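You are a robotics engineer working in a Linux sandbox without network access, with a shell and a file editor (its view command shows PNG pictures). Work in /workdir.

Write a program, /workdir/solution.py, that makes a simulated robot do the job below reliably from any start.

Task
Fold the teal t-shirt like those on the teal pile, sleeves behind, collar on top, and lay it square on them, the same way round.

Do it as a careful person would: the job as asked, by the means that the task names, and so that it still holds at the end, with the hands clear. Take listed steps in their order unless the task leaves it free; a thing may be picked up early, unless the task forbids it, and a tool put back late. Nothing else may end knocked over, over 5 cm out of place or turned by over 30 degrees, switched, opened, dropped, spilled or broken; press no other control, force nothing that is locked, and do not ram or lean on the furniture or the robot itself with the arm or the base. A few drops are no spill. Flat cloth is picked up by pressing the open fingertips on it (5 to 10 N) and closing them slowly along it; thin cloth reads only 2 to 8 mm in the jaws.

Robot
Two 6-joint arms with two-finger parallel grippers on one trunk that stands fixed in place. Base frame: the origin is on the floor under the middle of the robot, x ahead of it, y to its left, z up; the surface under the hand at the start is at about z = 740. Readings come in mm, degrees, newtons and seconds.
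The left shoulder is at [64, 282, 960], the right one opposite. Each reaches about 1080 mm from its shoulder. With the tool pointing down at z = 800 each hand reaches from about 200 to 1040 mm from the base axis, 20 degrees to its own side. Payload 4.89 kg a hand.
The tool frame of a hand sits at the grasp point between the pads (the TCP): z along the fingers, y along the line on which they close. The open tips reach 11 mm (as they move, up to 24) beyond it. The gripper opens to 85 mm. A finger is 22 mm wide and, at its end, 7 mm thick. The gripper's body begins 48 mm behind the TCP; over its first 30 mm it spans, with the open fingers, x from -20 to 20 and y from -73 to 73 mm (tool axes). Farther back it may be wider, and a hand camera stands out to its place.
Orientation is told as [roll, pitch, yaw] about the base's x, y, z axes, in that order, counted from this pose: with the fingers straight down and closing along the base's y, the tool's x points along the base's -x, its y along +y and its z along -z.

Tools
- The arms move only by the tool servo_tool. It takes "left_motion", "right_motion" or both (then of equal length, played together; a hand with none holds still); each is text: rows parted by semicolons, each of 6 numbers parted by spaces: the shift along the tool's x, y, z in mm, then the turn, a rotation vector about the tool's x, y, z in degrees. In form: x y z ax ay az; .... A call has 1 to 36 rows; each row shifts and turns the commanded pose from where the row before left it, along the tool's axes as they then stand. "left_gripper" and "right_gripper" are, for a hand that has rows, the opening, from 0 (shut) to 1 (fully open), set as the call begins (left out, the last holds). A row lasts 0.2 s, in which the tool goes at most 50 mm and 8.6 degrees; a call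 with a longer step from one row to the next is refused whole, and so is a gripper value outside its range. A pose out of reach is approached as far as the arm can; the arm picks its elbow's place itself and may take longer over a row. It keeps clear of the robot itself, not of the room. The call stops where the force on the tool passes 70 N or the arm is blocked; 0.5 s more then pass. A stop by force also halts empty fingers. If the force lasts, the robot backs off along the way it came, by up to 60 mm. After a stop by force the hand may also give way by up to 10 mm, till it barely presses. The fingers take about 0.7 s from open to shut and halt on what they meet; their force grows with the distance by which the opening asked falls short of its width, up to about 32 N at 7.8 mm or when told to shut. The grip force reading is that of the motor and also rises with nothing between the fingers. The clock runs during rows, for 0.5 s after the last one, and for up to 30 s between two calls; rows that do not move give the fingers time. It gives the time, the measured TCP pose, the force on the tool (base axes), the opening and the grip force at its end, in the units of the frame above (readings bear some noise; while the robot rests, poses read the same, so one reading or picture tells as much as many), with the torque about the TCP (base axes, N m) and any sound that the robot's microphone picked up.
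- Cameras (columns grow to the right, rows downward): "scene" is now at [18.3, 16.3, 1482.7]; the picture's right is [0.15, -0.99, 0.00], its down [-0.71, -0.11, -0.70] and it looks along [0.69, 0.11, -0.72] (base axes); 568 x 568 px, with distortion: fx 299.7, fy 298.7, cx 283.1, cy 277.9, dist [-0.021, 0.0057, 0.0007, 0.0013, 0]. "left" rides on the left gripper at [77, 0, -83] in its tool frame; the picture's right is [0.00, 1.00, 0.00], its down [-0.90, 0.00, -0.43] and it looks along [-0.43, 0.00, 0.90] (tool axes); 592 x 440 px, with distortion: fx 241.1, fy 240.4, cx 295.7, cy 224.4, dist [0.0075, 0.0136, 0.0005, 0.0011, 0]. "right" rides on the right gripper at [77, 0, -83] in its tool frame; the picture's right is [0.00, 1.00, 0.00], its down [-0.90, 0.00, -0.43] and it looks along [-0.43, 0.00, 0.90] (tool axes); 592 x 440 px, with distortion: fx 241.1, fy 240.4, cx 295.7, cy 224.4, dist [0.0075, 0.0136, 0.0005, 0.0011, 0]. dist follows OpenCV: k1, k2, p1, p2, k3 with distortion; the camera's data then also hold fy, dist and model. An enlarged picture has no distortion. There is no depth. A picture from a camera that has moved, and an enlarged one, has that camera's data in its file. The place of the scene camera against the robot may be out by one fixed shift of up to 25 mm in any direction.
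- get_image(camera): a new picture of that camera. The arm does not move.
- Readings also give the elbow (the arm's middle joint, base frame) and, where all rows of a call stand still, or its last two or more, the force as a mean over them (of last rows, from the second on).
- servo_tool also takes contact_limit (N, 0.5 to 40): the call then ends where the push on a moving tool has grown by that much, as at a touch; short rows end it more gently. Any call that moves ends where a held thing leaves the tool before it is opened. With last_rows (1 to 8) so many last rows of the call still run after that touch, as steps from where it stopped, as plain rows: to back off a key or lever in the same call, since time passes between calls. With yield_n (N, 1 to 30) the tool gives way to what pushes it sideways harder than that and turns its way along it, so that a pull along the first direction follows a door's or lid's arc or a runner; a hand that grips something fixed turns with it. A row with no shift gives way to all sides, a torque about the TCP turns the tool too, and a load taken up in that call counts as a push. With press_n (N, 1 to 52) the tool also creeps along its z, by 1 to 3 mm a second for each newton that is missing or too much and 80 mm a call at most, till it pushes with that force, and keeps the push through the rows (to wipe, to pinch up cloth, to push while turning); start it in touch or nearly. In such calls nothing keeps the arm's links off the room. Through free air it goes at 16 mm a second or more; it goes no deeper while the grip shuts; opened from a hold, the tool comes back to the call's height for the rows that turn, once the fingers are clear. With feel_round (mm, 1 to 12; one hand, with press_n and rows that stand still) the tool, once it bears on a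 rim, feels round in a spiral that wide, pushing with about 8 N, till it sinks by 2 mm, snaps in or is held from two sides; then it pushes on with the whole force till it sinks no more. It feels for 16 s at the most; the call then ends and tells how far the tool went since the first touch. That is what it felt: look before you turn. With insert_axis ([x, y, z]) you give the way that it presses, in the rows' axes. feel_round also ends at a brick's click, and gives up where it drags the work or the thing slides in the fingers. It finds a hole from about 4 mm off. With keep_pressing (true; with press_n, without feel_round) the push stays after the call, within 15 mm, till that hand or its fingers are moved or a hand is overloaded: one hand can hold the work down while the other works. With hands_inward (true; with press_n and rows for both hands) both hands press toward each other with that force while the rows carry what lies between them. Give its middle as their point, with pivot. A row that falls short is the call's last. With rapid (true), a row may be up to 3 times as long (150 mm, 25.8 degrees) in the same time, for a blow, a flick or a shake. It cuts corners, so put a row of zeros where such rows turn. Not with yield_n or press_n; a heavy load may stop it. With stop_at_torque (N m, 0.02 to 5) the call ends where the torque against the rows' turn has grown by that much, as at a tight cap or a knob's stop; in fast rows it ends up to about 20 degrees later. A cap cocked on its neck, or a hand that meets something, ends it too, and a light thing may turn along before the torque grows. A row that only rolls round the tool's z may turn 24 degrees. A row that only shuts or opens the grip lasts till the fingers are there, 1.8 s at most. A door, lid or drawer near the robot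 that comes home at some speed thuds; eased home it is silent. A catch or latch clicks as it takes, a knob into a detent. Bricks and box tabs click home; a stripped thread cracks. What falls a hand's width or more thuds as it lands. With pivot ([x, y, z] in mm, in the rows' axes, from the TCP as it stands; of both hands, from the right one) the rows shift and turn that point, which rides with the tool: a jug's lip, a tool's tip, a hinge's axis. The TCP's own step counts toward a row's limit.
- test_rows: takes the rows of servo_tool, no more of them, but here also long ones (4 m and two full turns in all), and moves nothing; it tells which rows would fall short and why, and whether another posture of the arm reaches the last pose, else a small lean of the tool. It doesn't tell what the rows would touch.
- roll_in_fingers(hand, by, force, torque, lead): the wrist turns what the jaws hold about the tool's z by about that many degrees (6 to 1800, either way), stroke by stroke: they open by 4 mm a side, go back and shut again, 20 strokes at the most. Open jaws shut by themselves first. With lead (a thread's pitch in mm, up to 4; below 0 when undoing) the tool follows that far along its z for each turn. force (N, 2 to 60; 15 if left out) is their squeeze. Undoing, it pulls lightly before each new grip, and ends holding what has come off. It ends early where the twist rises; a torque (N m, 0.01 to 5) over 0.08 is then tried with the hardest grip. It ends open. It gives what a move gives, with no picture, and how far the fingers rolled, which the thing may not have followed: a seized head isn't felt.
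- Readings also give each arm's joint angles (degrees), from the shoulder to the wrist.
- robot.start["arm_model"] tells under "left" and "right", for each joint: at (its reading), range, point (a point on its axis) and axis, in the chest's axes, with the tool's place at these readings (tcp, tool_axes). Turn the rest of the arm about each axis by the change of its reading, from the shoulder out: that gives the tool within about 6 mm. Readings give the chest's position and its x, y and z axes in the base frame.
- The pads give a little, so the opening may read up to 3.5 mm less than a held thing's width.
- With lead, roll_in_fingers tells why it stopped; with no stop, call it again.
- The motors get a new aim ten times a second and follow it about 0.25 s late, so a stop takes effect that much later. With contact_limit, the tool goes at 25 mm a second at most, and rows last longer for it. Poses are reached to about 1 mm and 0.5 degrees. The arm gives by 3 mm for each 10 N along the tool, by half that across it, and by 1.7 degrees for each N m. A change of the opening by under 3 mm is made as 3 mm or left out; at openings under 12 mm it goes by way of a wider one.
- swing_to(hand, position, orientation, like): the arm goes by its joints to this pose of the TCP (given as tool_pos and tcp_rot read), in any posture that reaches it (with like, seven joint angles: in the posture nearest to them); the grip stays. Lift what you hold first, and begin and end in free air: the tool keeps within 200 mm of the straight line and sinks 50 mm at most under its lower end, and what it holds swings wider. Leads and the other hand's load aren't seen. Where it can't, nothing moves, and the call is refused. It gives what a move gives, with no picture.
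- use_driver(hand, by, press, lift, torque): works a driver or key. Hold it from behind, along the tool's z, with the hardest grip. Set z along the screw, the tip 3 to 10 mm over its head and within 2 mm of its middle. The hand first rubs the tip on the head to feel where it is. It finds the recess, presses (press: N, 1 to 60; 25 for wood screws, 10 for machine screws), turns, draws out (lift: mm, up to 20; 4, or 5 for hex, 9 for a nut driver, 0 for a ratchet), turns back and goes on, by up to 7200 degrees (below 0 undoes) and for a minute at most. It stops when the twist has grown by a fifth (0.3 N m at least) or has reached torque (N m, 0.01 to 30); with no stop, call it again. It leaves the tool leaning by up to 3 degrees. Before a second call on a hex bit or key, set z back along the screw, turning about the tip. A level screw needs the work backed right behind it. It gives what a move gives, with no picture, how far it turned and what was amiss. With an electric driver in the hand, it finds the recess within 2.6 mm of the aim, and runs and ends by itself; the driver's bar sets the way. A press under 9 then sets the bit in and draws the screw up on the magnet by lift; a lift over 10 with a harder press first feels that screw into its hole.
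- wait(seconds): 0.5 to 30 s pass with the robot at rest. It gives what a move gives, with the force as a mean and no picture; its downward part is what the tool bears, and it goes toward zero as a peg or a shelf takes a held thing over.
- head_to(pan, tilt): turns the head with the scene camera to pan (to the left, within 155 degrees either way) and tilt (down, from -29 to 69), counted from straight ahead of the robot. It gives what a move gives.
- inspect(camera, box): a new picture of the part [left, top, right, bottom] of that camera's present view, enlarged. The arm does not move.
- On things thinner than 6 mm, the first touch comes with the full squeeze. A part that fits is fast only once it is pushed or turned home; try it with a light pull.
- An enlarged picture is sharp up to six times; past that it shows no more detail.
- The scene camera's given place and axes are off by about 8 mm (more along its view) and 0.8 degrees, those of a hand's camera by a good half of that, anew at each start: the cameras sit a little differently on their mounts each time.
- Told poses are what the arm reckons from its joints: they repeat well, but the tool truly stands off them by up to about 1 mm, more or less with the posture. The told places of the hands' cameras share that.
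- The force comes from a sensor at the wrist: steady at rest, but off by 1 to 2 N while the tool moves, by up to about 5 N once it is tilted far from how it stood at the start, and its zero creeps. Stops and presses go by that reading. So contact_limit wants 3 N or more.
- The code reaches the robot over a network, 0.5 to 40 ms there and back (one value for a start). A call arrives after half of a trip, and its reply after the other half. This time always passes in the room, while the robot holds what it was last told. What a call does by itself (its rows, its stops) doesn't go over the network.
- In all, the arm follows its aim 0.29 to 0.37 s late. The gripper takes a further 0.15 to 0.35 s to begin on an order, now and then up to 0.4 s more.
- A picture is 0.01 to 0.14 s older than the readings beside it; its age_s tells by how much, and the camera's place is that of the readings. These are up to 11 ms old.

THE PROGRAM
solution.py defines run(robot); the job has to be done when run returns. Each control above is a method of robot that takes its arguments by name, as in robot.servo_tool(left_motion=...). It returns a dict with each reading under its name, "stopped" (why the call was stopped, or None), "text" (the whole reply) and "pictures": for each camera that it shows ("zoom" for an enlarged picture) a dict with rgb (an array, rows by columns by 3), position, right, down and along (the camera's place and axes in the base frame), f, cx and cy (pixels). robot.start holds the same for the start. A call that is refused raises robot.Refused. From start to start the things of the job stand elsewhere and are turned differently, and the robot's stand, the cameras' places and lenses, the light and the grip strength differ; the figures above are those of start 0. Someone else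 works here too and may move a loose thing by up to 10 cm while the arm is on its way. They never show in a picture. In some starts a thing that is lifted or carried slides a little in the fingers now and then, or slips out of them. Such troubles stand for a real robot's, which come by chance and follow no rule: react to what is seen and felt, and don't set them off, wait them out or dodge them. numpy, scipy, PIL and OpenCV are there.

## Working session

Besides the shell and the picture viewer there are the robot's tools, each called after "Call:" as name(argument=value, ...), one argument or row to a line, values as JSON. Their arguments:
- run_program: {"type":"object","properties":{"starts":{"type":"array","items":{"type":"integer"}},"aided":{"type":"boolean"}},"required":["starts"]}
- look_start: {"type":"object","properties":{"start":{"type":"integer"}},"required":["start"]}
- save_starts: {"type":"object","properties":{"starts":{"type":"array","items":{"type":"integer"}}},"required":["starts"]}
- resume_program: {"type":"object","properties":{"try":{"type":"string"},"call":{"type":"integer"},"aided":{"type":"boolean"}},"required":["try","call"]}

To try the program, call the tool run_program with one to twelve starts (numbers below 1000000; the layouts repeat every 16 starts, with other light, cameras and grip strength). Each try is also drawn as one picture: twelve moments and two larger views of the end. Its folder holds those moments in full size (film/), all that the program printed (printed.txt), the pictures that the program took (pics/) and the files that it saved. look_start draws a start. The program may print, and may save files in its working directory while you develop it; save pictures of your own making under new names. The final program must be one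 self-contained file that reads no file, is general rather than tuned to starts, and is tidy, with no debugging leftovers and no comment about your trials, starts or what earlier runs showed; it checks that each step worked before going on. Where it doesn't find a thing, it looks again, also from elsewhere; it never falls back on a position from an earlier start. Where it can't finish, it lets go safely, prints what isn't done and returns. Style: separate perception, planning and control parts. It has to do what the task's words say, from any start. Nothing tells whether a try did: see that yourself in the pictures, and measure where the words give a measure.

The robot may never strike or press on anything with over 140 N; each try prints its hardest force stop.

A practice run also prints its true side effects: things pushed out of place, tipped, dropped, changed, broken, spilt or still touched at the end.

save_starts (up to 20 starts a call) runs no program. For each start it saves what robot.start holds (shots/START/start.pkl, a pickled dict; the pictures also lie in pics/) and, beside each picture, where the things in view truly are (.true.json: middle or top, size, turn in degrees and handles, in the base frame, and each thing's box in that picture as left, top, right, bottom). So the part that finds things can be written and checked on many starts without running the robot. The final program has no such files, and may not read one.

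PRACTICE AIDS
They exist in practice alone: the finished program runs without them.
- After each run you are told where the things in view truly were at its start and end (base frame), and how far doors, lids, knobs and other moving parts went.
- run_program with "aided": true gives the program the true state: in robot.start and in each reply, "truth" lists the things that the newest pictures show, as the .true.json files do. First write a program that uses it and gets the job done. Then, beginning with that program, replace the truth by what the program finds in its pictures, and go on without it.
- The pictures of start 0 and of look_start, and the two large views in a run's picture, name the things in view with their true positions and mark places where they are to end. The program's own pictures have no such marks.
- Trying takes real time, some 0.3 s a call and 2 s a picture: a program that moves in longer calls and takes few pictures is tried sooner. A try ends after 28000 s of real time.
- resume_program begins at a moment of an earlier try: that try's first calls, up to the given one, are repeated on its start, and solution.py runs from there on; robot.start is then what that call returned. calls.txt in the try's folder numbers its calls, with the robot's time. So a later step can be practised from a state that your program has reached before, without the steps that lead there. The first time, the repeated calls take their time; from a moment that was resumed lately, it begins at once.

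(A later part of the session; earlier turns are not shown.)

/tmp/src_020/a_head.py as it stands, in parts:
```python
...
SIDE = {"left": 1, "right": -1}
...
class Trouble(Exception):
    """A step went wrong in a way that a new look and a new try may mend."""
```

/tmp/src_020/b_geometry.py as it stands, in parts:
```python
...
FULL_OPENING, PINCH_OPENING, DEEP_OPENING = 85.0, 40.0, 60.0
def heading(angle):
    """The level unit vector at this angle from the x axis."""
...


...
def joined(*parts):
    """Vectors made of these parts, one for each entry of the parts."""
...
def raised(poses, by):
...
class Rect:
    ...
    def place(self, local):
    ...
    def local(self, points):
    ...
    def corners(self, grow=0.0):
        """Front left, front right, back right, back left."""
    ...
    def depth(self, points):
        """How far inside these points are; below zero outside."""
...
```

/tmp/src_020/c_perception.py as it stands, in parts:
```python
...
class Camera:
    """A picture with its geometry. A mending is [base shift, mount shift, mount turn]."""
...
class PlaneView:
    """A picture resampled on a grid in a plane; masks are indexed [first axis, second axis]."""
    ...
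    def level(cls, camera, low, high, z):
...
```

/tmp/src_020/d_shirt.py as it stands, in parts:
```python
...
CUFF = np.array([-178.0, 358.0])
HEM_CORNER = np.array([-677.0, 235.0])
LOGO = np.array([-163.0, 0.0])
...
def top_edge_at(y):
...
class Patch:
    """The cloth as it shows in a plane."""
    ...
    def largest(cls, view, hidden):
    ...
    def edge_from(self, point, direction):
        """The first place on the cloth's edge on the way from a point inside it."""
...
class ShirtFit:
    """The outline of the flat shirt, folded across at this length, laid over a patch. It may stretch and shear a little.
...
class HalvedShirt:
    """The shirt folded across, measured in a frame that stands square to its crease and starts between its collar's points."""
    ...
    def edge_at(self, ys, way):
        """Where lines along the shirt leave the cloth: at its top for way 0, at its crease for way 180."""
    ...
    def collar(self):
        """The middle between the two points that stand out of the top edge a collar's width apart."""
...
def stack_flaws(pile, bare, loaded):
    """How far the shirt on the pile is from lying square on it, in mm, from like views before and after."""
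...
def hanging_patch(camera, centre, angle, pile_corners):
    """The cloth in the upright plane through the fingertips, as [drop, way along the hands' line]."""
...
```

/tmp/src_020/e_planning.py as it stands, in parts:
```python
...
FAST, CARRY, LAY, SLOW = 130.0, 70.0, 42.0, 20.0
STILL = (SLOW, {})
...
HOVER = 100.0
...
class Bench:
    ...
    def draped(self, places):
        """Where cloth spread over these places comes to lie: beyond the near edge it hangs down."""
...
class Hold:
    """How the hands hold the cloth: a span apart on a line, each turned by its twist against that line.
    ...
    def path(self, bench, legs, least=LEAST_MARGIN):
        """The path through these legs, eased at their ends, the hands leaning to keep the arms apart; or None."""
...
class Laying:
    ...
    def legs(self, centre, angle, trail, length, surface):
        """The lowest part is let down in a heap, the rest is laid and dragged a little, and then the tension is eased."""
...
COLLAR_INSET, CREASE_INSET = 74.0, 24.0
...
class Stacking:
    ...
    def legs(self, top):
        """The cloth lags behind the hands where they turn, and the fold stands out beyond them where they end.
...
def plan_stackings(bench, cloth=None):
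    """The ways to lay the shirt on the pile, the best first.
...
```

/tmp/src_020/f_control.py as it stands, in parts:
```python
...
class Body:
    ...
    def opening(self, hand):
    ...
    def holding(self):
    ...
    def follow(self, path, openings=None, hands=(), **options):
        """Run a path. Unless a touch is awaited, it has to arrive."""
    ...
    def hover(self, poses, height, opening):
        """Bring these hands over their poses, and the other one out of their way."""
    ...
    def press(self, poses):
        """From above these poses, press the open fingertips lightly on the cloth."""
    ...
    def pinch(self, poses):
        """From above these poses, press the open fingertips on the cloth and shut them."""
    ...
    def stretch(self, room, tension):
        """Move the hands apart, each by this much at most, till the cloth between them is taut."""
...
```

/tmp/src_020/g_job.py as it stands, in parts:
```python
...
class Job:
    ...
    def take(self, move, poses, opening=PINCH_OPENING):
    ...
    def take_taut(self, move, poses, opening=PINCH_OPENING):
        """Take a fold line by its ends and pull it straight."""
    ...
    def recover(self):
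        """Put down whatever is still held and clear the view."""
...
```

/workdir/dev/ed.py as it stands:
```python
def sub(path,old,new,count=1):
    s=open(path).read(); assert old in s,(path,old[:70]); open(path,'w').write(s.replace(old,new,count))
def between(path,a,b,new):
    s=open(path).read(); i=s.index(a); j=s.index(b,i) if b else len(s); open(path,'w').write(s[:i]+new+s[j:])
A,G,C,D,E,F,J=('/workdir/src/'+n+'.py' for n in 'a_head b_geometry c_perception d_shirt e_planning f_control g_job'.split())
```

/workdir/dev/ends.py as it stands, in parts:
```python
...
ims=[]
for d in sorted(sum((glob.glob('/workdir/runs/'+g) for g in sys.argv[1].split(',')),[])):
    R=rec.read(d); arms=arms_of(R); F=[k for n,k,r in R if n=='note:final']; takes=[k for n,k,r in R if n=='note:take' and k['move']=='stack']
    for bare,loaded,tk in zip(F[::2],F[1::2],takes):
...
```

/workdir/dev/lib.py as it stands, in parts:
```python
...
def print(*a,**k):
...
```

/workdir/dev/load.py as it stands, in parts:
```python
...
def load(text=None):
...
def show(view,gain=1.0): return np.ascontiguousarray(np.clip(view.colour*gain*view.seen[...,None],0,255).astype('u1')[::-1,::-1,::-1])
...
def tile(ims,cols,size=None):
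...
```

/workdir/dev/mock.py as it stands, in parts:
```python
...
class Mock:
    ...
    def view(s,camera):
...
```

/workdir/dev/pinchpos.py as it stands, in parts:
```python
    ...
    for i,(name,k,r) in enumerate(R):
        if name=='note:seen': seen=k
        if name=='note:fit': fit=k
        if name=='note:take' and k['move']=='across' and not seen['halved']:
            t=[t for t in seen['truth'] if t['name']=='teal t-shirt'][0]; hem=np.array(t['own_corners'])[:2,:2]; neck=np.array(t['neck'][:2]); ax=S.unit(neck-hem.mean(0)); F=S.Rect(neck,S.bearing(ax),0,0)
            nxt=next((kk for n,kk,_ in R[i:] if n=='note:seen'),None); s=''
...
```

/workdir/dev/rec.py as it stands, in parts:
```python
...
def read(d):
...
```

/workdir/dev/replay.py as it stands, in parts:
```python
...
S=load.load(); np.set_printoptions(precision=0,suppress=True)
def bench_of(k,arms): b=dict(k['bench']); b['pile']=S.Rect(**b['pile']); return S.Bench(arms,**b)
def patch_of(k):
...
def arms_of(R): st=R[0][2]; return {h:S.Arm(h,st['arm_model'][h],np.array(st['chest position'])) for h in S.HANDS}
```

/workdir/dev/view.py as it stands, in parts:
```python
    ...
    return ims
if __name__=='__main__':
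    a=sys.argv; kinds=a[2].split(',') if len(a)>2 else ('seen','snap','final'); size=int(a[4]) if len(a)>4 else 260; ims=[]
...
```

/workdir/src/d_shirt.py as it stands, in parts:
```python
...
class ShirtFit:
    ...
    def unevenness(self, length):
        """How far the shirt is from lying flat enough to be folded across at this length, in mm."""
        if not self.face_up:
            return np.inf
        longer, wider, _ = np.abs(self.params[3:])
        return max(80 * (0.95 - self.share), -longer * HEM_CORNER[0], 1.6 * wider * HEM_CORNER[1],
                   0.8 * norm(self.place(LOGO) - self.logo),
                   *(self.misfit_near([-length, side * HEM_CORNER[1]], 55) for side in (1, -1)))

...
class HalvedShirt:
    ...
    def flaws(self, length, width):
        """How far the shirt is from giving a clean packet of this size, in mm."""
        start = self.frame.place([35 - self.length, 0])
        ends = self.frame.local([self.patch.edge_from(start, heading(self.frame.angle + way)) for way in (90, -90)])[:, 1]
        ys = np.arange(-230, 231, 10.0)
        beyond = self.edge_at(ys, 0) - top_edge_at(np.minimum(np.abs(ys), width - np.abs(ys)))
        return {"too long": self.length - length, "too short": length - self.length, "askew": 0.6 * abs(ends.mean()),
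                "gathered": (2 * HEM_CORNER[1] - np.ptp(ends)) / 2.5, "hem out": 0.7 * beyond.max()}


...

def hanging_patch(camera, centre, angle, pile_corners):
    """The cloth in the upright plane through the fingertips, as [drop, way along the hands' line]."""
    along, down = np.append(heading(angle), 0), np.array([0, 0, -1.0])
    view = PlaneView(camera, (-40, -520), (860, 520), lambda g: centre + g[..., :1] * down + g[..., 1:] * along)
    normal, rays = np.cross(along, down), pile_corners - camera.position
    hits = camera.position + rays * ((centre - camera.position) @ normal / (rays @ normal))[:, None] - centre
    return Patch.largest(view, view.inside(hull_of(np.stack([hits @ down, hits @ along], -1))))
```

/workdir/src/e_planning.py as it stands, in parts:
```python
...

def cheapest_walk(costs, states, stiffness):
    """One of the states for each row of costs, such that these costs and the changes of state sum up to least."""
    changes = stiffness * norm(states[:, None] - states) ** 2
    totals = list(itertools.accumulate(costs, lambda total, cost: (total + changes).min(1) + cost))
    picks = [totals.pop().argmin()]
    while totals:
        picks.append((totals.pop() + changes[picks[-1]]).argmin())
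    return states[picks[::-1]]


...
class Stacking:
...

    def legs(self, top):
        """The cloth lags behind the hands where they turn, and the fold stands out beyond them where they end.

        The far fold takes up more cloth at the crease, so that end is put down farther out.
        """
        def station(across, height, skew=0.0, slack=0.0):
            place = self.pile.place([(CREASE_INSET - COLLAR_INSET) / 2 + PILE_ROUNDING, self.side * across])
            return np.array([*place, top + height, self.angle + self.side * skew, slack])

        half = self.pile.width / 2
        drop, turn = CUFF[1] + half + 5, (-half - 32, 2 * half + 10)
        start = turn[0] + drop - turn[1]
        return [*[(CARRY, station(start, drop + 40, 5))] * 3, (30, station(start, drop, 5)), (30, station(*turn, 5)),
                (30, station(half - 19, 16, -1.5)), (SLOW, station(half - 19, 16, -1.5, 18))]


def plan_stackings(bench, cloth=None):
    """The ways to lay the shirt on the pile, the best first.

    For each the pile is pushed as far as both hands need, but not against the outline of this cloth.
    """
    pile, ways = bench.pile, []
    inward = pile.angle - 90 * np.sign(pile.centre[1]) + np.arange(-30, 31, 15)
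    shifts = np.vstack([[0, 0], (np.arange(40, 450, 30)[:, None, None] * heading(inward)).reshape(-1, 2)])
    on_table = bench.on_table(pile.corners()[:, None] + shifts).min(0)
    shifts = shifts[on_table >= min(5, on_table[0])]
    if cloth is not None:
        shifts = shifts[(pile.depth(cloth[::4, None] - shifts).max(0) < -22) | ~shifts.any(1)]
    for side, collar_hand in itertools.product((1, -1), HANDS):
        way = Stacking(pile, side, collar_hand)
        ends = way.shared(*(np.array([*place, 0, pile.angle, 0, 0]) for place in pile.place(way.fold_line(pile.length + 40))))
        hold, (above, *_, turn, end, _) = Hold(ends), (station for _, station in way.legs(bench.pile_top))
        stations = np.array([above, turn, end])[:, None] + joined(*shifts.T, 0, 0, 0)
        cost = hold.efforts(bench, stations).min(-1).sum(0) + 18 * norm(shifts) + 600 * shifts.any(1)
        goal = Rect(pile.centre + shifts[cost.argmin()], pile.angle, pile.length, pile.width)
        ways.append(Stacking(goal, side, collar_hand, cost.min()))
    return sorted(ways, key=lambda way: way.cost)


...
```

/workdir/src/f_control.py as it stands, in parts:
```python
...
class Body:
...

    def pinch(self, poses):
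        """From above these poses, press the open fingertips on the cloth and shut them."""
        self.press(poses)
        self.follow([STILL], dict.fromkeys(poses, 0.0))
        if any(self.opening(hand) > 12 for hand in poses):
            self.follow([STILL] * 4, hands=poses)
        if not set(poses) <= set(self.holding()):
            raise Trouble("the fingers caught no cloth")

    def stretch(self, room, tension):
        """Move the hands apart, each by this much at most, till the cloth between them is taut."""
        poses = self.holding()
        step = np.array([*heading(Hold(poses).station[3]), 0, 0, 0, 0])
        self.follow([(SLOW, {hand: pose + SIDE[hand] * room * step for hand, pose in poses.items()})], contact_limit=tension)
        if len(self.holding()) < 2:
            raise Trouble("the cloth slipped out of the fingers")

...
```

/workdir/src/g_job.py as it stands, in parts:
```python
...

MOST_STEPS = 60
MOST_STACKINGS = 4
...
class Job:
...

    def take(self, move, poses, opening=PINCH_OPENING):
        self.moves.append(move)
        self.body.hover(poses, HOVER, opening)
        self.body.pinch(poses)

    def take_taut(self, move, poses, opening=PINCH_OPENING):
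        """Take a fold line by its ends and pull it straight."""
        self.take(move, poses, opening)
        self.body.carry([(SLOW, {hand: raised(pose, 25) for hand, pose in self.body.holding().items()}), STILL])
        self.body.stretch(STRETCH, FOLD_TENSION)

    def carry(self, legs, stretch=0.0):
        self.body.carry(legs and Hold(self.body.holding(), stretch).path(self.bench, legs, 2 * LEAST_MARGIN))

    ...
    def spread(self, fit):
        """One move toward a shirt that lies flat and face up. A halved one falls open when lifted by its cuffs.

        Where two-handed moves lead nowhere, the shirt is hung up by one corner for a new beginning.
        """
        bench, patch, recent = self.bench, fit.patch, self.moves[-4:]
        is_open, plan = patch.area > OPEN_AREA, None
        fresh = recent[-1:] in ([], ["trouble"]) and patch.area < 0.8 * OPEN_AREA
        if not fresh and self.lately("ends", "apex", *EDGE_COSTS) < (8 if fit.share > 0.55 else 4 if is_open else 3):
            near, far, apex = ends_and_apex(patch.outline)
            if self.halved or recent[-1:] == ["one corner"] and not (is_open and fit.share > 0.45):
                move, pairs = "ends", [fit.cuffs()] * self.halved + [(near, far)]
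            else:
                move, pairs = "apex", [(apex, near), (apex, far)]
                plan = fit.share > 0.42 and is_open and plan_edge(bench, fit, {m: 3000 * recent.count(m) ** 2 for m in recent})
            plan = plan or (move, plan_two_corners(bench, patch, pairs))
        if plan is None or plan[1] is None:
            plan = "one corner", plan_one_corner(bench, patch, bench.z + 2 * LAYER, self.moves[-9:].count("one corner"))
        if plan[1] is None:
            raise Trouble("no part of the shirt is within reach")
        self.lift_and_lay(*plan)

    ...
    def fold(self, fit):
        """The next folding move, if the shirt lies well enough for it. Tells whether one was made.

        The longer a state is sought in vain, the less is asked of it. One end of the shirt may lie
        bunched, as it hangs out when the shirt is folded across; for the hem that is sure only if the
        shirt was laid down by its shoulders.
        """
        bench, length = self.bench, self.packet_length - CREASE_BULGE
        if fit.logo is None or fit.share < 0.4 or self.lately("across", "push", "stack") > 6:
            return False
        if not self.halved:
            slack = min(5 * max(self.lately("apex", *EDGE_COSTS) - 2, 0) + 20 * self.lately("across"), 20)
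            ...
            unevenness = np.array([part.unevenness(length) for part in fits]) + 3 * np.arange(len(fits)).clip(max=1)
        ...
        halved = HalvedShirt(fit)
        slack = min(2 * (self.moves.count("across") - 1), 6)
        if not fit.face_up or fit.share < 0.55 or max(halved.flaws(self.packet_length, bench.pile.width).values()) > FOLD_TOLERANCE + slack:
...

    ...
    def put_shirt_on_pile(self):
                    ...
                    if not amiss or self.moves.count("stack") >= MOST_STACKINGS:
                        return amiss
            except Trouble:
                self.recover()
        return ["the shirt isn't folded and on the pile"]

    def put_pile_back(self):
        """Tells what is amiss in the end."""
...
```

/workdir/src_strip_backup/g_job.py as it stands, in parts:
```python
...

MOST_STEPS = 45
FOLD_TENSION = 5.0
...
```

View /tmp/o.png

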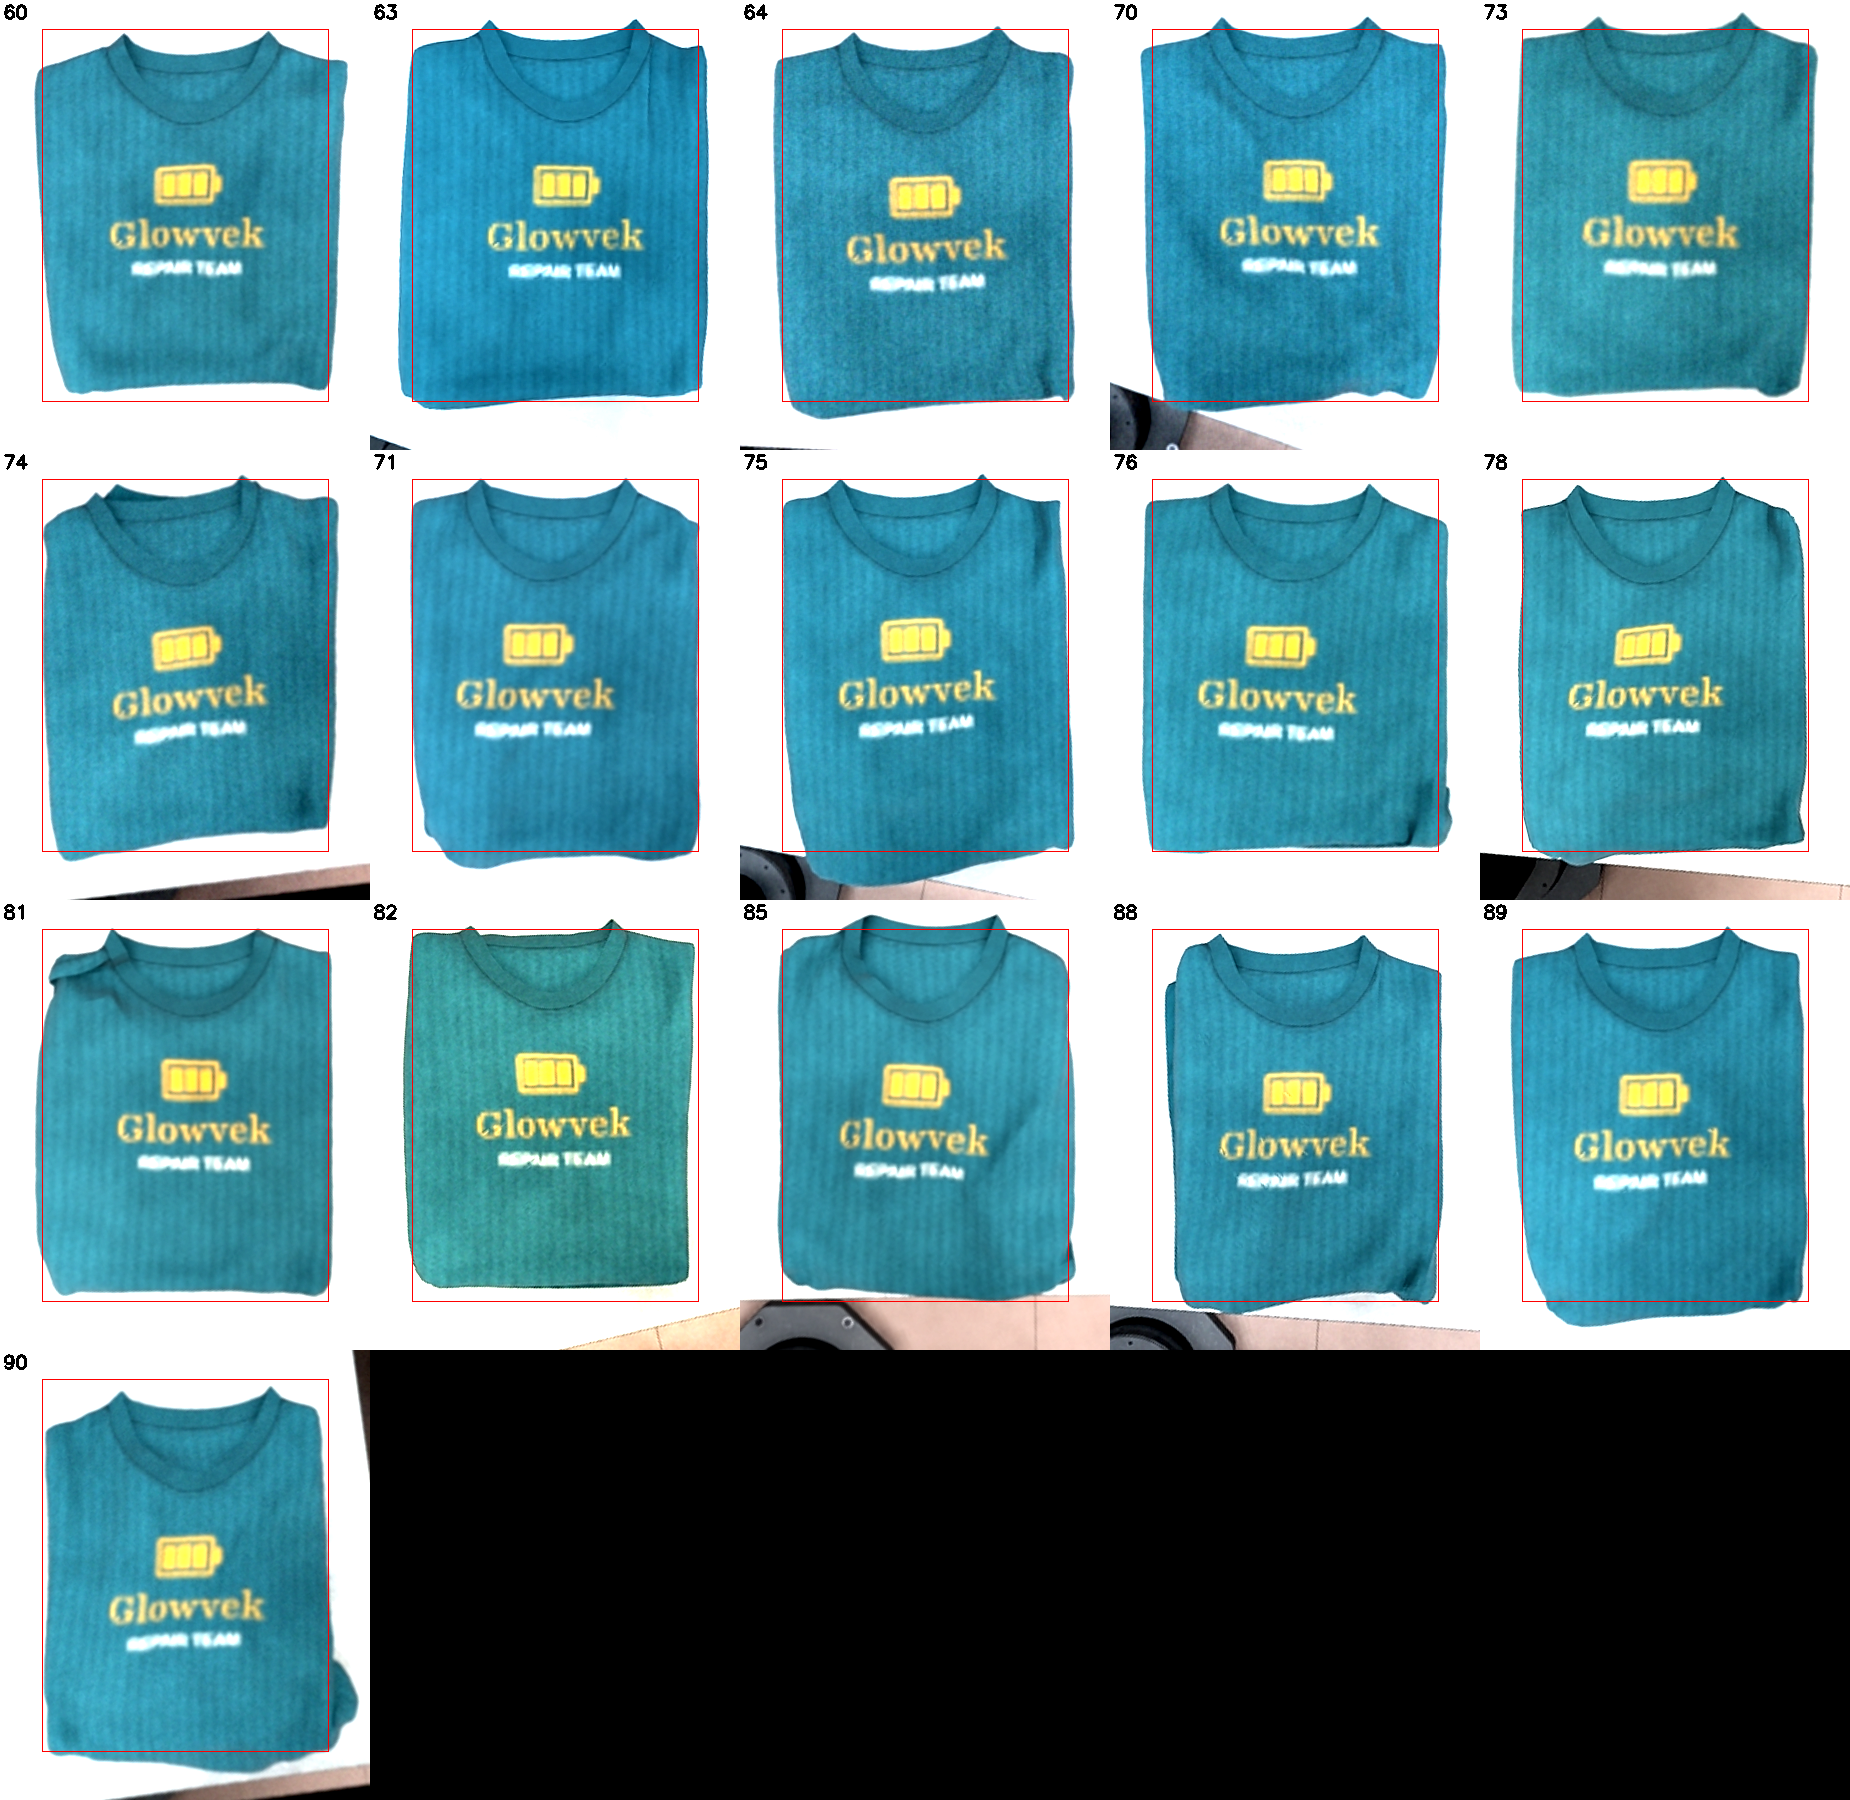

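```bash
cd /workdir; cat > /tmp/d.py <<'EOF'
import sys,glob; sys.path.insert(0,'/workdir/dev')
import rec,numpy as np
rows=[]
for d in sorted(glob.glob('runs/020_*')+glob.glob('runs/019_*')+glob.glob('runs/018_*')):
    R=[x for x in rec.read(d) if x[0] in('servo_tool','note:take')]; mv=None
    for i,(n,k,r) in enumerate(R):
        if n=='note:take': mv=k['move']; continue
        if mv and any(k.get(h+'_gripper')==0 for h in('left','right')):
            for h in('left','right'):
                if k.get(h+'_gripper')==0:
                    lost=None; seq=[]
                    for n2,k2,r2 in R[i+1:i+7]:
                        if n2!='servo_tool' or k2.get(h+'_gripper',0)>0: break
                        seq.append((r2[h+'_gripper_width'],r2[h+'_finger_force']))
                    rows.append((d[-2:],mv,h,r[h+'_gripper_width'],r[h+'_finger_force'],r['clock']-R[i-1][2]['clock'],seq))
            mv=None
print(len(rows))
miss=[r for r in rows if r[3]<0.8]; print('miss',[(r[0],r[1][:5],r[2][0]) for r in miss])
slip=[r for r in rows if r[3]>=0.8 and any(w<0.8 for w,_ in r[6])]
for r in slip: print('slip',r[:5],'%.1f'%r[5],r[6][:4])
ok=[r for r in rows if r[3]>=0.8 and r not in slip]
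print(np.histogram([r[4] for r in ok],[0,3,5,8,12,20,30,60])); print(np.histogram([r[3] for r in ok],[0,1.5,2,2.5,3,3.5,4,5,8,30])); print(np.histogram([r[5] for r in ok],[0,1.5,2,3,4,5,6,9]))
for r in [r for r in ok if r[4]<6][:14]: print('low',r[:5],'%.1f'%r[5],r[6][:3])
EOF
python3 /tmp/d.py | cut -c1-600
```

```text
563
miss [('51', 'shoul', 'l'), ('52', 'apex', 'l'), ('60', 'one c', 'r'), ('60', 'one c', 'r'), ('66', 'apex', 'r'), ('66', 'one c', 'l'), ('70', 'one c', 'r'), ('74', 'ends', 'l'), ('71', 'ends', 'l'), ('79', 'ends', 'l'), ('81', 'acros', 'l')]
slip ('53', 'apex', 'right', 4.8, 7.5) 5.7 [(3.6, 4.8), (2.0, 0.1), (0.0, 22.5)]
slip ('55', 'across', 'right', 4.4, 5.2) 5.7 [(4.1, 4.4), (0.0, 1.6)]
slip ('60', 'one corner', 'right', 1.5, 36.0) 2.4 [(0.0, 29.1)]
slip ('61', 'apex', 'right', 1.7, 37.9) 1.4 [(0.7, 34.1)]
slip ('62', 'shoulder and shoulder', 'right', 6.5, 8.5) 5.7 [(4.3, 4.6), (2.8, 1.4), (0.0, 22.5), (0.0, 21.8)]
slip ('66', 'ends', 'right', 1.7, 32.4) 5.7 [(0.0, 22.8)]
slip ('75', 'ends', 'left', 3.2, 4.3) 5.6 [(0.0, 24.6)]
slip ('85', 'hem and hem', 'right', 2.9, 3.3) 5.6 [(0.0, 18.2)]
(array([  0,  27,  63,  73,  58, 140, 183]), array([ 0,  3,  5,  8, 12, 20, 30, 60]))
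(array([  1,   6,  21,  48,  60,  99, 183, 123,   3]), array([ 0. ,  1.5,  2. ,  2.5,  3. ,  3.5,  4. ,  5. ,  8. , 30. ]))
(array([ 47,  43, 116,  46,   2, 289,   1]), array([0. , 1.5, 2. , 3. , 4. , 5. , 6. , 9. ]))
low ('48', 'ends', 'left', 4.1, 4.3) 5.6 [(3.7, 3.2), (4.4, 5.6), (4.1, 3.9)]
low ('51', 'across', 'left', 5.2, 4.3) 5.7 [(2.8, 28.2), (2.8, 27.8), (2.4, 27.5)]
low ('51', 'shoulder and shoulder', 'left', 5.2, 5.5) 5.7 [(2.4, 27.9), (2.4, 28.1), (2.4, 28.0)]
low ('53', 'apex', 'right', 4.4, 3.4) 5.7 [(2.9, 26.3), (2.9, 27.0), (2.9, 26.5)]
low ('54', 'ends', 'left', 4.3, 3.9) 5.6 [(2.4, 30.9), (2.4, 30.8), (1.9, 30.3)]
low ('54', 'apex', 'right', 4.0, 4.8) 5.6 [(3.6, 3.6), (3.6, 2.9)]
low ('57', 'ends', 'left', 4.3, 3.8) 5.7 [(4.3, 3.9), (5.0, 5.1), (4.3, 4.4)]
low ('57', 'across', 'right', 5.0, 5.1) 5.7 [(5.0, 5.5), (4.3, 5.0), (4.0, 3.7)]
low ('57', 'hem and shoulder', 'right', 5.0, 5.7) 5.7 [(4.3, 3.9), (4.3, 3.7), (4.3, 3.4)]
low ('57', 'apex', 'right', 5.0, 4.0) 5.7 [(2.3, 27.6)]
low ('59', 'shoulder and shoulder', 'left', 5.2, 4.2) 5.7 [(3.5, 30.5), (3.5, 31.3), (3.2, 30.4)]
low ('59', 'across', 'right', 5.5, 4.4) 5.7 [(3.2, 30.8), (3.2, 31.1), (2.8, 30.5)]
low ('62', 'ends', 'right', 4.3, 5.8) 5.8 [(4.0, 3.9), (4.3, 4.8), (4.0, 4.1)]
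low ('66', 'hem and shoulder', 'left', 4.1, 3.7) 5.7 [(1.9, 32.6), (1.9, 32.5), (1.9, 33.1)]
```

```bash
cd /workdir; cat > /tmp/d.py <<'EOF'
import sys; sys.path.insert(0,'/workdir/dev')
from replay import *
ims=[]
for d in sorted(glob.glob('runs/020_*')+glob.glob('runs/019_*')+glob.glob('runs/018_*')):
    R=rec.read(d); arms=arms_of(R)
    for name,k,r in R:
        if name!='note:seen' or not k.get('halved') or k['moves'][-1]=='push': continue
        b=bench_of(k,arms); p=patch_of(k)
        if p.logo is None: continue
        f=S.ShirtFit(p,b.pile.length+8); h=S.HalvedShirt(f)
        t=[t for t in k['truth'] or [] if t['name']=='teal t-shirt']; ys=np.arange(-136,137,4.); dev=h.edge_at(ys,0)-S.top_edge_at(ys); lg=h.frame.local(p.logo)
        v=S.PlaneView(p.view.camera,(-200,-220),(50,220),lambda g:b.draped(h.frame.place(g))); im=load.show(v,1.3); im=cv2.resize(im,None,fx=1.2,fy=1.2)
        for j,txt in enumerate(('%s#%d lg%s'%(d[-2:],k['n'],lg-S.LOGO),'dev %.0f..%.0f rms%.0f nk%s'%(dev.min(),dev.max(),np.sqrt((dev**2).mean()),t and h.frame.local(t[0]['neck'][:2])))): cv2.putText(im,txt,(3,14+j*128),0,.45,(0,0,255) if j==0 else (0,255,255),1)
        ims.append(im)
cv2.imwrite('/tmp/o.png',load.tile(ims,7))
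EOF
OMP_NUM_THREADS=1 python3 /tmp/d.py
```

```text
(no output)
```

View /tmp/o.png

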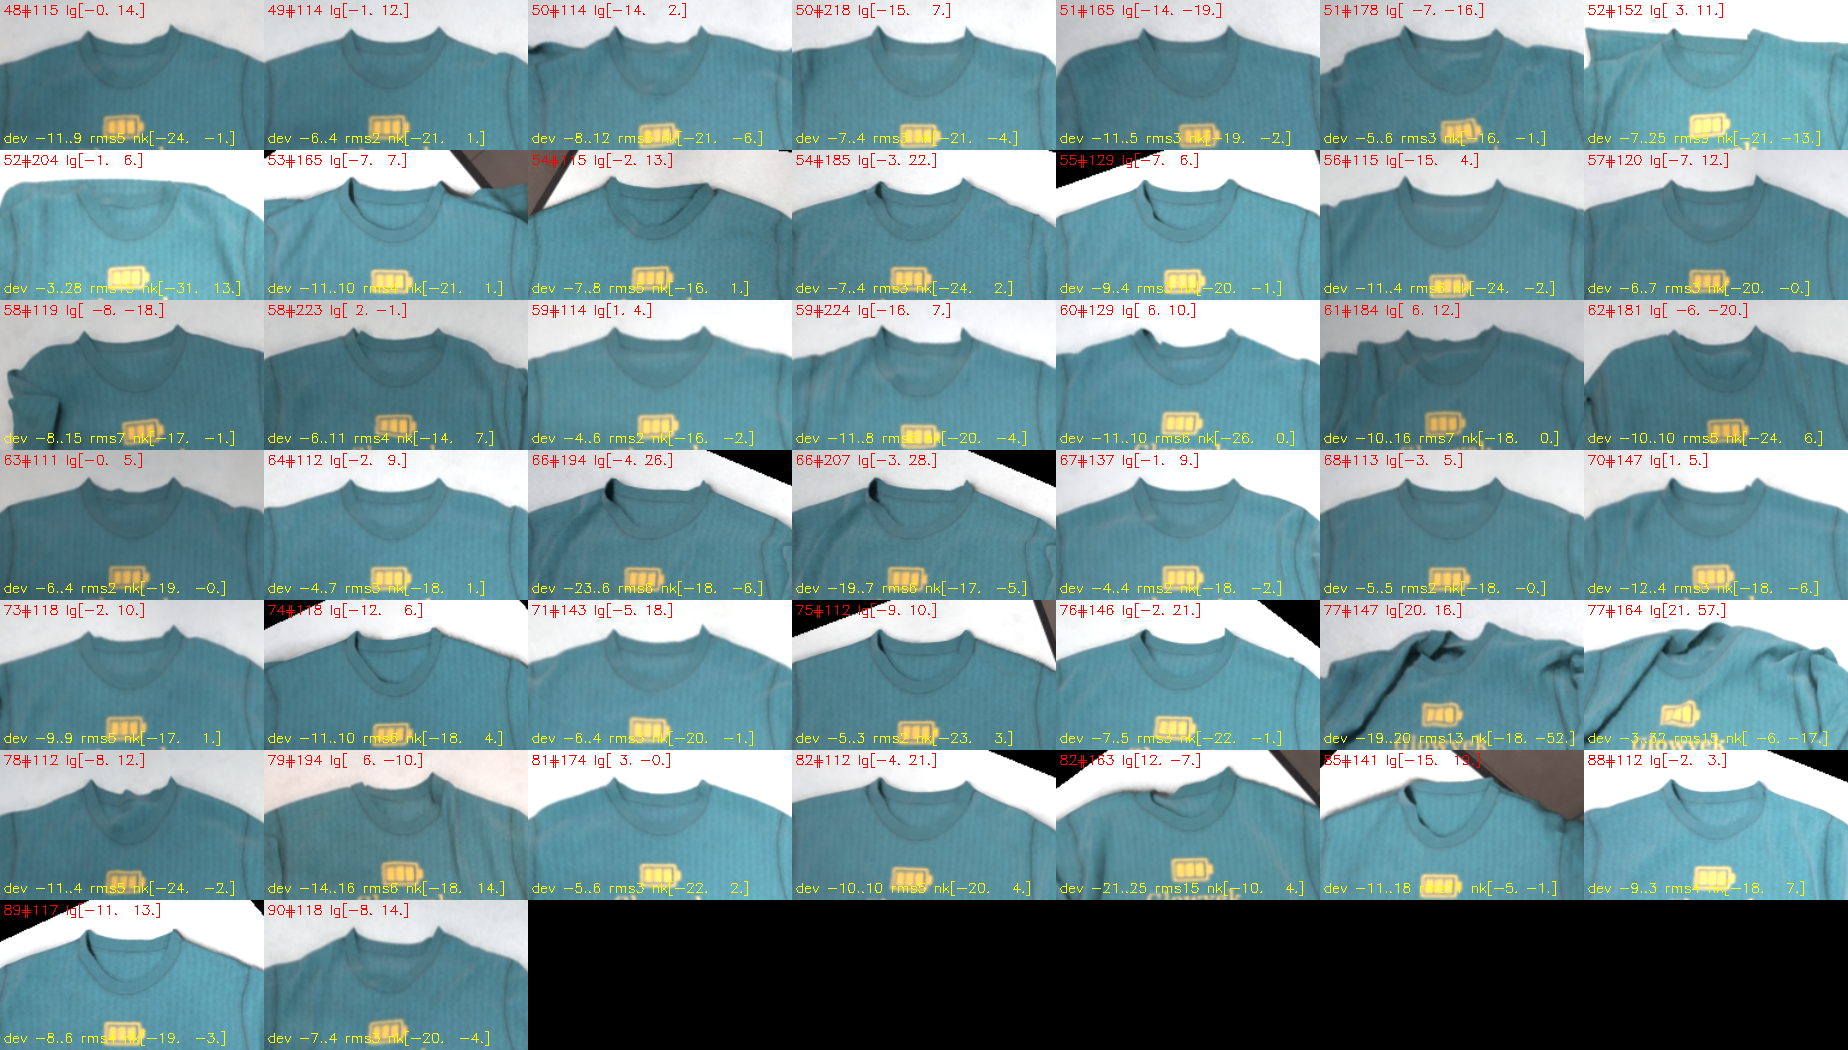

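```bash
cd /workdir; cat > dev/fcheck.py <<'EOF'
import sys; sys.path.insert(0,'/workdir/dev')
from replay import *
def patch(k,b,margin,h):
    rim=b.pile.corners(90); v=S.PlaneView.level(S.Camera(k['picture']),rim.min(0),rim.max(0),b.pile_top+h); return S.Patch.largest(v,b.pile.depth(v.grid)<-margin)
def pairs(globs):
    for d in sorted(sum((glob.glob('/workdir/runs/'+g) for g in globs.split(',')),[])):
        R=rec.read(d); F=[k for n,k,r in R if n=='note:final']
        for bare,loaded in zip(F[::2],F[1::2]): yield d,bench_of(loaded,None),bare,loaded
if __name__=='__main__':
  for d,b,bare,loaded in pairs(sys.argv[1]):
    p0,p1=patch(bare,b,25,-8),patch(loaded,b,85,20); P=b.pile
    print(d[-2:],{k[:8]:round(float(v)) for k,v in S.stack_flaws(P,p0,p1).items()})
EOF
cat > /tmp/d.py <<'EOF'
import sys; sys.path.insert(0,'/workdir/dev')
from fcheck import *
for d,b,bare,loaded in pairs('018_*,019_*,020_*'):
    p0,p1=patch(bare,b,25,-8),patch(loaded,b,85,20); P=b.pile; out=[]
    for way,starts in ((90,S.joined(np.arange(-140,121,20),0)),(-90,S.joined(np.arange(-140,121,20),0)),(180,S.joined(0,np.arange(-100,101,20))),(0,S.joined(0,np.arange(-100,101,20)))):
        e=[np.array([p.edge_from(s,S.heading(P.angle+way))@S.heading(P.angle+way) for s in P.place(starts)]) for p in (p0,p1)]
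        out.append(np.percentile(e[1]-e[0],[10,50,85]))
    t=[t for t in loaded['truth'] if t['name']=='teal t-shirt'][0]; c=P.local(np.array(t['corners'])[:,:2])
    print(d[-2:],*out,'true',np.array([c[:,1].max(),c[:,1].min(),c[:,0].min()]),'logo',P.local(p1.logo)-P.local(p0.logo))
EOF
OMP_NUM_THREADS=1 python3 /tmp/d.py
```

```text
48 [10. 12. 16.] [ 6.  8. 10.] [-6. -4.  2.] [ 0.  4. 10.] true [ 154. -149. -173.] logo [14.  6.]
49 [-1.  4.  6.] [5. 7. 8.] [-5. -3.  4.] [0. 2. 9.] true [ 139. -144. -179.] logo [14.  1.]
53 [-6. -0.  2.] [ 7. 10. 12.] [-10. -10.  -9.] [ 0.  6. 11.] true [ 145. -143. -158.] logo [  9. -12.]
55 [-1.  3.  4.] [6. 6. 8.] [-2.  6. 14.] [-4. -2.  3.] true [ 145. -149. -176.] logo [ 4. -7.]
56 [-8. -6. -4.] [12. 12. 14.] [-2.  0.  6.] [-10.  -2.   6.] true [ 140. -150. -178.] logo [ -3. -10.]
57 [ 2. 13. 16.] [ 8. 12. 14.] [ 4.  4. 12.] [-2.  0.  9.] true [ 144. -145. -192.] logo [6. 3.]
59 [-7. -6. -4.] [3. 5. 8.] [-3.  0.  9.] [-4.  1.  5.] true [ 134. -140. -177.] logo [ 7. -1.]
59 [12. 16. 17.] [3. 6. 7.] [ 2. 14. 21.] [ 6.  8. 11.] true [ 149. -143. -186.] logo [ 6. 11.]
60 [ 2. 10. 13.] [ 9. 12. 15.] [-8. -6.  2.] [-7. -4.  3.] true [ 160. -156. -171.] logo [11. -2.]
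63 [ 2. 15. 20.] [13. 14. 16.] [ 2.  4. 14.] [ 1.  6. 14.] true [ 146. -145. -174.] logo [ 11. -14.]
64 [-1.  3.  5.] [12. 14. 16.] [ 6.  8. 18.] [-2.  0.  5.] true [ 142. -153. -182.] logo [ 3. -9.]
68 [4. 4. 5.] [4. 6. 7.] [-2.  2. 12.] [ 5.  8. 11.] true [ 144. -151. -180.] logo [12. -1.]
70 [3. 5. 9.] [ 6. 11. 14.] [ 3.  9. 19.] [ 2.  6. 10.] true [ 149. -151. -180.] logo [13. -9.]
73 [-1. 10. 13.] [ 5. 10. 12.] [0. 2. 7.] [ 1.  6. 14.] true [ 135. -155. -174.] logo [11. -4.]
74 [1. 5. 8.] [ 4.  6. 10.] [-6.  2. 20.] [-11.  -8.  -5.] true [ 145. -151. -191.] logo [-9. -0.]
71 [-2.  0.  4.] [4. 6. 8.] [ 2.  6. 12.] [ 6. 10. 13.] true [ 143. -143. -179.] logo [13. 12.]
75 [-2.  1.  4.] [-1.  4.  6.] [11. 27. 34.] [ 5.  6. 11.] true [ 144. -145. -199.] logo [14.  7.]
76 [ 8. 13. 18.] [ 8. 10. 11.] [-11. -10.  -5.] [ 2.  6. 10.] true [ 152. -146. -170.] logo [13. 13.]
78 [ 4. 10. 13.] [-1.  0.  4.] [10. 14. 21.] [-4.  0.  3.] true [ 146. -140. -188.] logo [ 2. 16.]
81 [ 1. 14. 19.] [4. 6. 8.] [0. 0. 0.] [2. 4. 9.] true [ 130. -143. -184.] logo [19. -7.]
82 [ 2.  7. 10.] [-1.  0.  1.] [-10. -10.  -8.] [13. 18. 20.] true [ 137. -146. -163.] logo [30. -1.]
85 [-1.  3.  8.] [ 6. 14. 16.] [ 0.  6. 11.] [12. 16. 24.] true [ 138. -151. -174.] logo [11.  2.]
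88 [-10.  -8.  -8.] [1. 4. 6.] [-5.  2. 12.] [ 2.  3. 11.] true [ 115. -143. -186.] logo [12.  0.]
89 [ 5. 10. 12.] [2. 4. 4.] [10. 16. 23.] [ 8. 10. 13.] true [ 147. -138. -187.] logo [12.  6.]
90 [-2.  3. 11.] [-6. -1. 12.] [ 6.  8. 15.] [-4.  0.  7.] true [ 142. -147. -177.] logo [ 2. -1.]
```

```bash
cd /workdir; cat > /tmp/e.py <<'EOF'
import sys; sys.path.insert(0,'/workdir/dev')
from ed import *
sub(D,'''        return max(80 * (0.95 - self.share), -longer * HEM_CORNER[0], 1.6 * wider * HEM_CORNER[1],
''','''        return max(80 * (0.95 - self.share), -0.75 * longer * HEM_CORNER[0], 1.1 * wider * HEM_CORNER[1],
''')
between(D,'''        ys = np.arange(-230, 231, 10.0)
''','''def hanging_patch(''','''        ys = np.arange(-230, 231, 5.0)
        beyond = self.edge_at(ys, 0) - top_edge_at(np.minimum(np.abs(ys), width - np.abs(ys)))
        return {"wrong length": abs(self.length - length), "askew": 0.45 * abs(ends.mean()),
                "gathered": (2 * HEM_CORNER[1] - np.ptp(ends)) / 2.5, "hem out": 0.7 * beyond.max(),
                "collar rumpled": 1.7 * np.sqrt(np.mean(beyond[np.abs(ys) < width / 2] ** 2))}


def stack_flaws(pile, bare, loaded):
    """How far the shirt on the pile is from lying square on it, in mm, from like views before and after.

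    Where the shirt is narrower than the pile, the outline is the pile's, which shrinks in the higher plane.
    """
    if bare is None or loaded is None or loaded.logo is None:
        return {"not lying flat with its print up": np.inf}
    below, above = pile.local(bare.outline), pile.local(loaded.outline)
    middle = [below[:, 0].max() + LOGO[0] + 9, (below[:, 1].min() + below[:, 1].max()) / 2]
    folds = [-above[:, 0], above[:, 1], -above[:, 1]]
    spine = pile.place(joined(np.arange(-140, 121, 20), 0))
    cover = [np.percentile([(loaded.edge_from(place, way) - bare.edge_from(place, way)) @ way for place in spine], 85)
             for way in heading(pile.angle + np.array([90, -90]))]
    return {"over the edge": max(*(above.max(0) - below.max(0)), *(below.min(0) - above.min(0))),
            "too large": (np.ptp(above, axis=0) - np.ptp(below, axis=0)).max() - 8,
            "too narrow": 15 - min(cover),
            "sticking out": 1.4 * max(edge.max() - np.median(edge[edge > edge.max() - 40]) for edge in folds),
            "off the middle": np.abs((pile.local(loaded.logo) - middle) * [0.8, 1]).max()}


''')
between(E,'''    def legs(self, top):
''','''def plan_stackings(''','''    def legs(self, top):
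        """The cloth swings out above the pile. It lags where the hands turn, and the fold stands out beyond them where they end.

        The far fold takes up more cloth at the crease and sags that way, so it is put down skewed and nearer the collar.
        """
        def station(across, height, ahead, skew, slack=0.0):
            place = self.pile.place([(CREASE_INSET - COLLAR_INSET) / 2 + ahead, self.side * across])
            return np.array([*place, top + height, self.angle + self.side * skew, slack])

        half = self.pile.width / 2
        drop, turn = CUFF[1] + half + 5, (-half - 34, 2 * half + 10)
        start, end = turn[0] + drop - turn[1], (half - 19, 16, 7, -1.5)
        return [*[(CARRY, station(start, drop + 40, 16, 5))] * 10, (30, station(start, drop, 16, 5)),
                (30, station(*turn, 16, 5)), (30, station(*end)), (SLOW, station(*end, 18))]


''')
sub(E,'''def cheapest_walk(''','''def plan_second_pinches(poses, hands):
    """For these of two hands, poses a little nearer the other one."""
    line = np.array([*heading(Hold(poses).station[3]), 0, 0, 0, 0])
    return {hand: poses[hand] - SIDE[hand] * 18 * line for hand in hands}


def cheapest_walk(''')
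between(F,'''    def pinch(self, poses):
''','''    def stretch(''','''    def pinch(self, poses):
        """From above these poses, press the open fingertips on the cloth and shut them. Tells the hands that caught nothing."""
        self.press(poses)
        self.follow([STILL], dict.fromkeys(poses, 0.0))
        if any(self.opening(hand) > 12 for hand in poses):
            self.follow([STILL] * 4, hands=poses)
        return [hand for hand in poses if hand not in self.holding()]

''')
between(J,'''    def take(self, move''','''    def take_taut(''','''    def take(self, move, poses, opening=PINCH_OPENING):
        body = self.body
        self.moves.append(move)
        body.hover(poses, HOVER, opening)
        empty = body.pinch(poses)
        if empty and len(poses) == 2:
            poses = plan_second_pinches(poses, empty)
            body.follow([(SLOW, {hand: raised(pose, 45) for hand, pose in poses.items()}), STILL], dict.fromkeys(poses, opening))
            empty = body.pinch(poses)
        if empty:
            raise Trouble("the fingers caught no cloth")

''')
sub(J,'{m: 3000 * recent.count(m) ** 2 for m in recent}','{m: 6000 * recent.count(m) ** 2 for m in recent}')
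sub(J,'slack = min(2 * (self.moves.count("across") - 1), 6)','slack = min(self.moves.count("across") - 1, 3)')
sub(J,'MOST_STEPS = 60','MOST_STEPS = 45')
sub(J,'''                        return amiss
            except Trouble:
                self.recover()
''','''                        return amiss
                    print(f"Folding anew: {amiss[0]}.")
            except Trouble as trouble:
                print(f"Trying again: {trouble}.")
                self.recover()
''')
EOF
python3 /tmp/e.py; export OMP_NUM_THREADS=1; python3 dev/fcheck.py '018_*,019_*,020_*' | tr -d "'{}:,"
```

```text
48 over the 11 too larg 14 too narr 5 sticking 16 off the  7
49 over the 8 too larg 4 too narr 9 sticking 19 off the  3
53 over the 10 too larg 4 too narr 13 sticking 8 off the  9
55 over the 16 too larg 10 too narr 11 sticking 23 off the  5
56 over the 12 too larg -5 too narr 19 sticking 13 off the  9
57 over the 20 too larg 15 too narr 1 sticking 25 off the  5
59 over the 13 too larg 3 too narr 19 sticking 23 off the  4
59 over the 21 too larg 20 too narr 8 sticking 20 off the  13
60 over the 19 too larg 24 too narr 2 sticking 14 off the  5
63 over the 15 too larg 15 too narr -1 sticking 18 off the  13
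64 over the 21 too larg 16 too narr 10 sticking 21 off the  8
68 over the 12 too larg 13 too narr 10 sticking 16 off the  1
70 over the 19 too larg 18 too narr 6 sticking 18 off the  6
73 over the 12 too larg 8 too narr 3 sticking 9 off the  2
74 over the 22 too larg 8 too narr 7 sticking 33 off the  15
71 over the 14 too larg 16 too narr 11 sticking 15 off the  15
75 over the 33 too larg 35 too narr 11 sticking 19 off the  9
76 over the 12 too larg 13 too narr 4 sticking 10 off the  15
78 over the 25 too larg 20 too narr 11 sticking 19 off the  18
81 over the 10 too larg 6 too narr 7 sticking 6 off the  10
82 over the 17 too larg 1 too narr 14 sticking 10 off the  18
85 over the 15 too larg 16 too narr 7 sticking 10 off the  5
88 over the 14 too larg 10 too narr 23 sticking 20 off the  3
89 over the 26 too larg 30 too narr 11 sticking 16 off the  8
90 over the 25 too larg 16 too narr 4 sticking 42 off the  5
```

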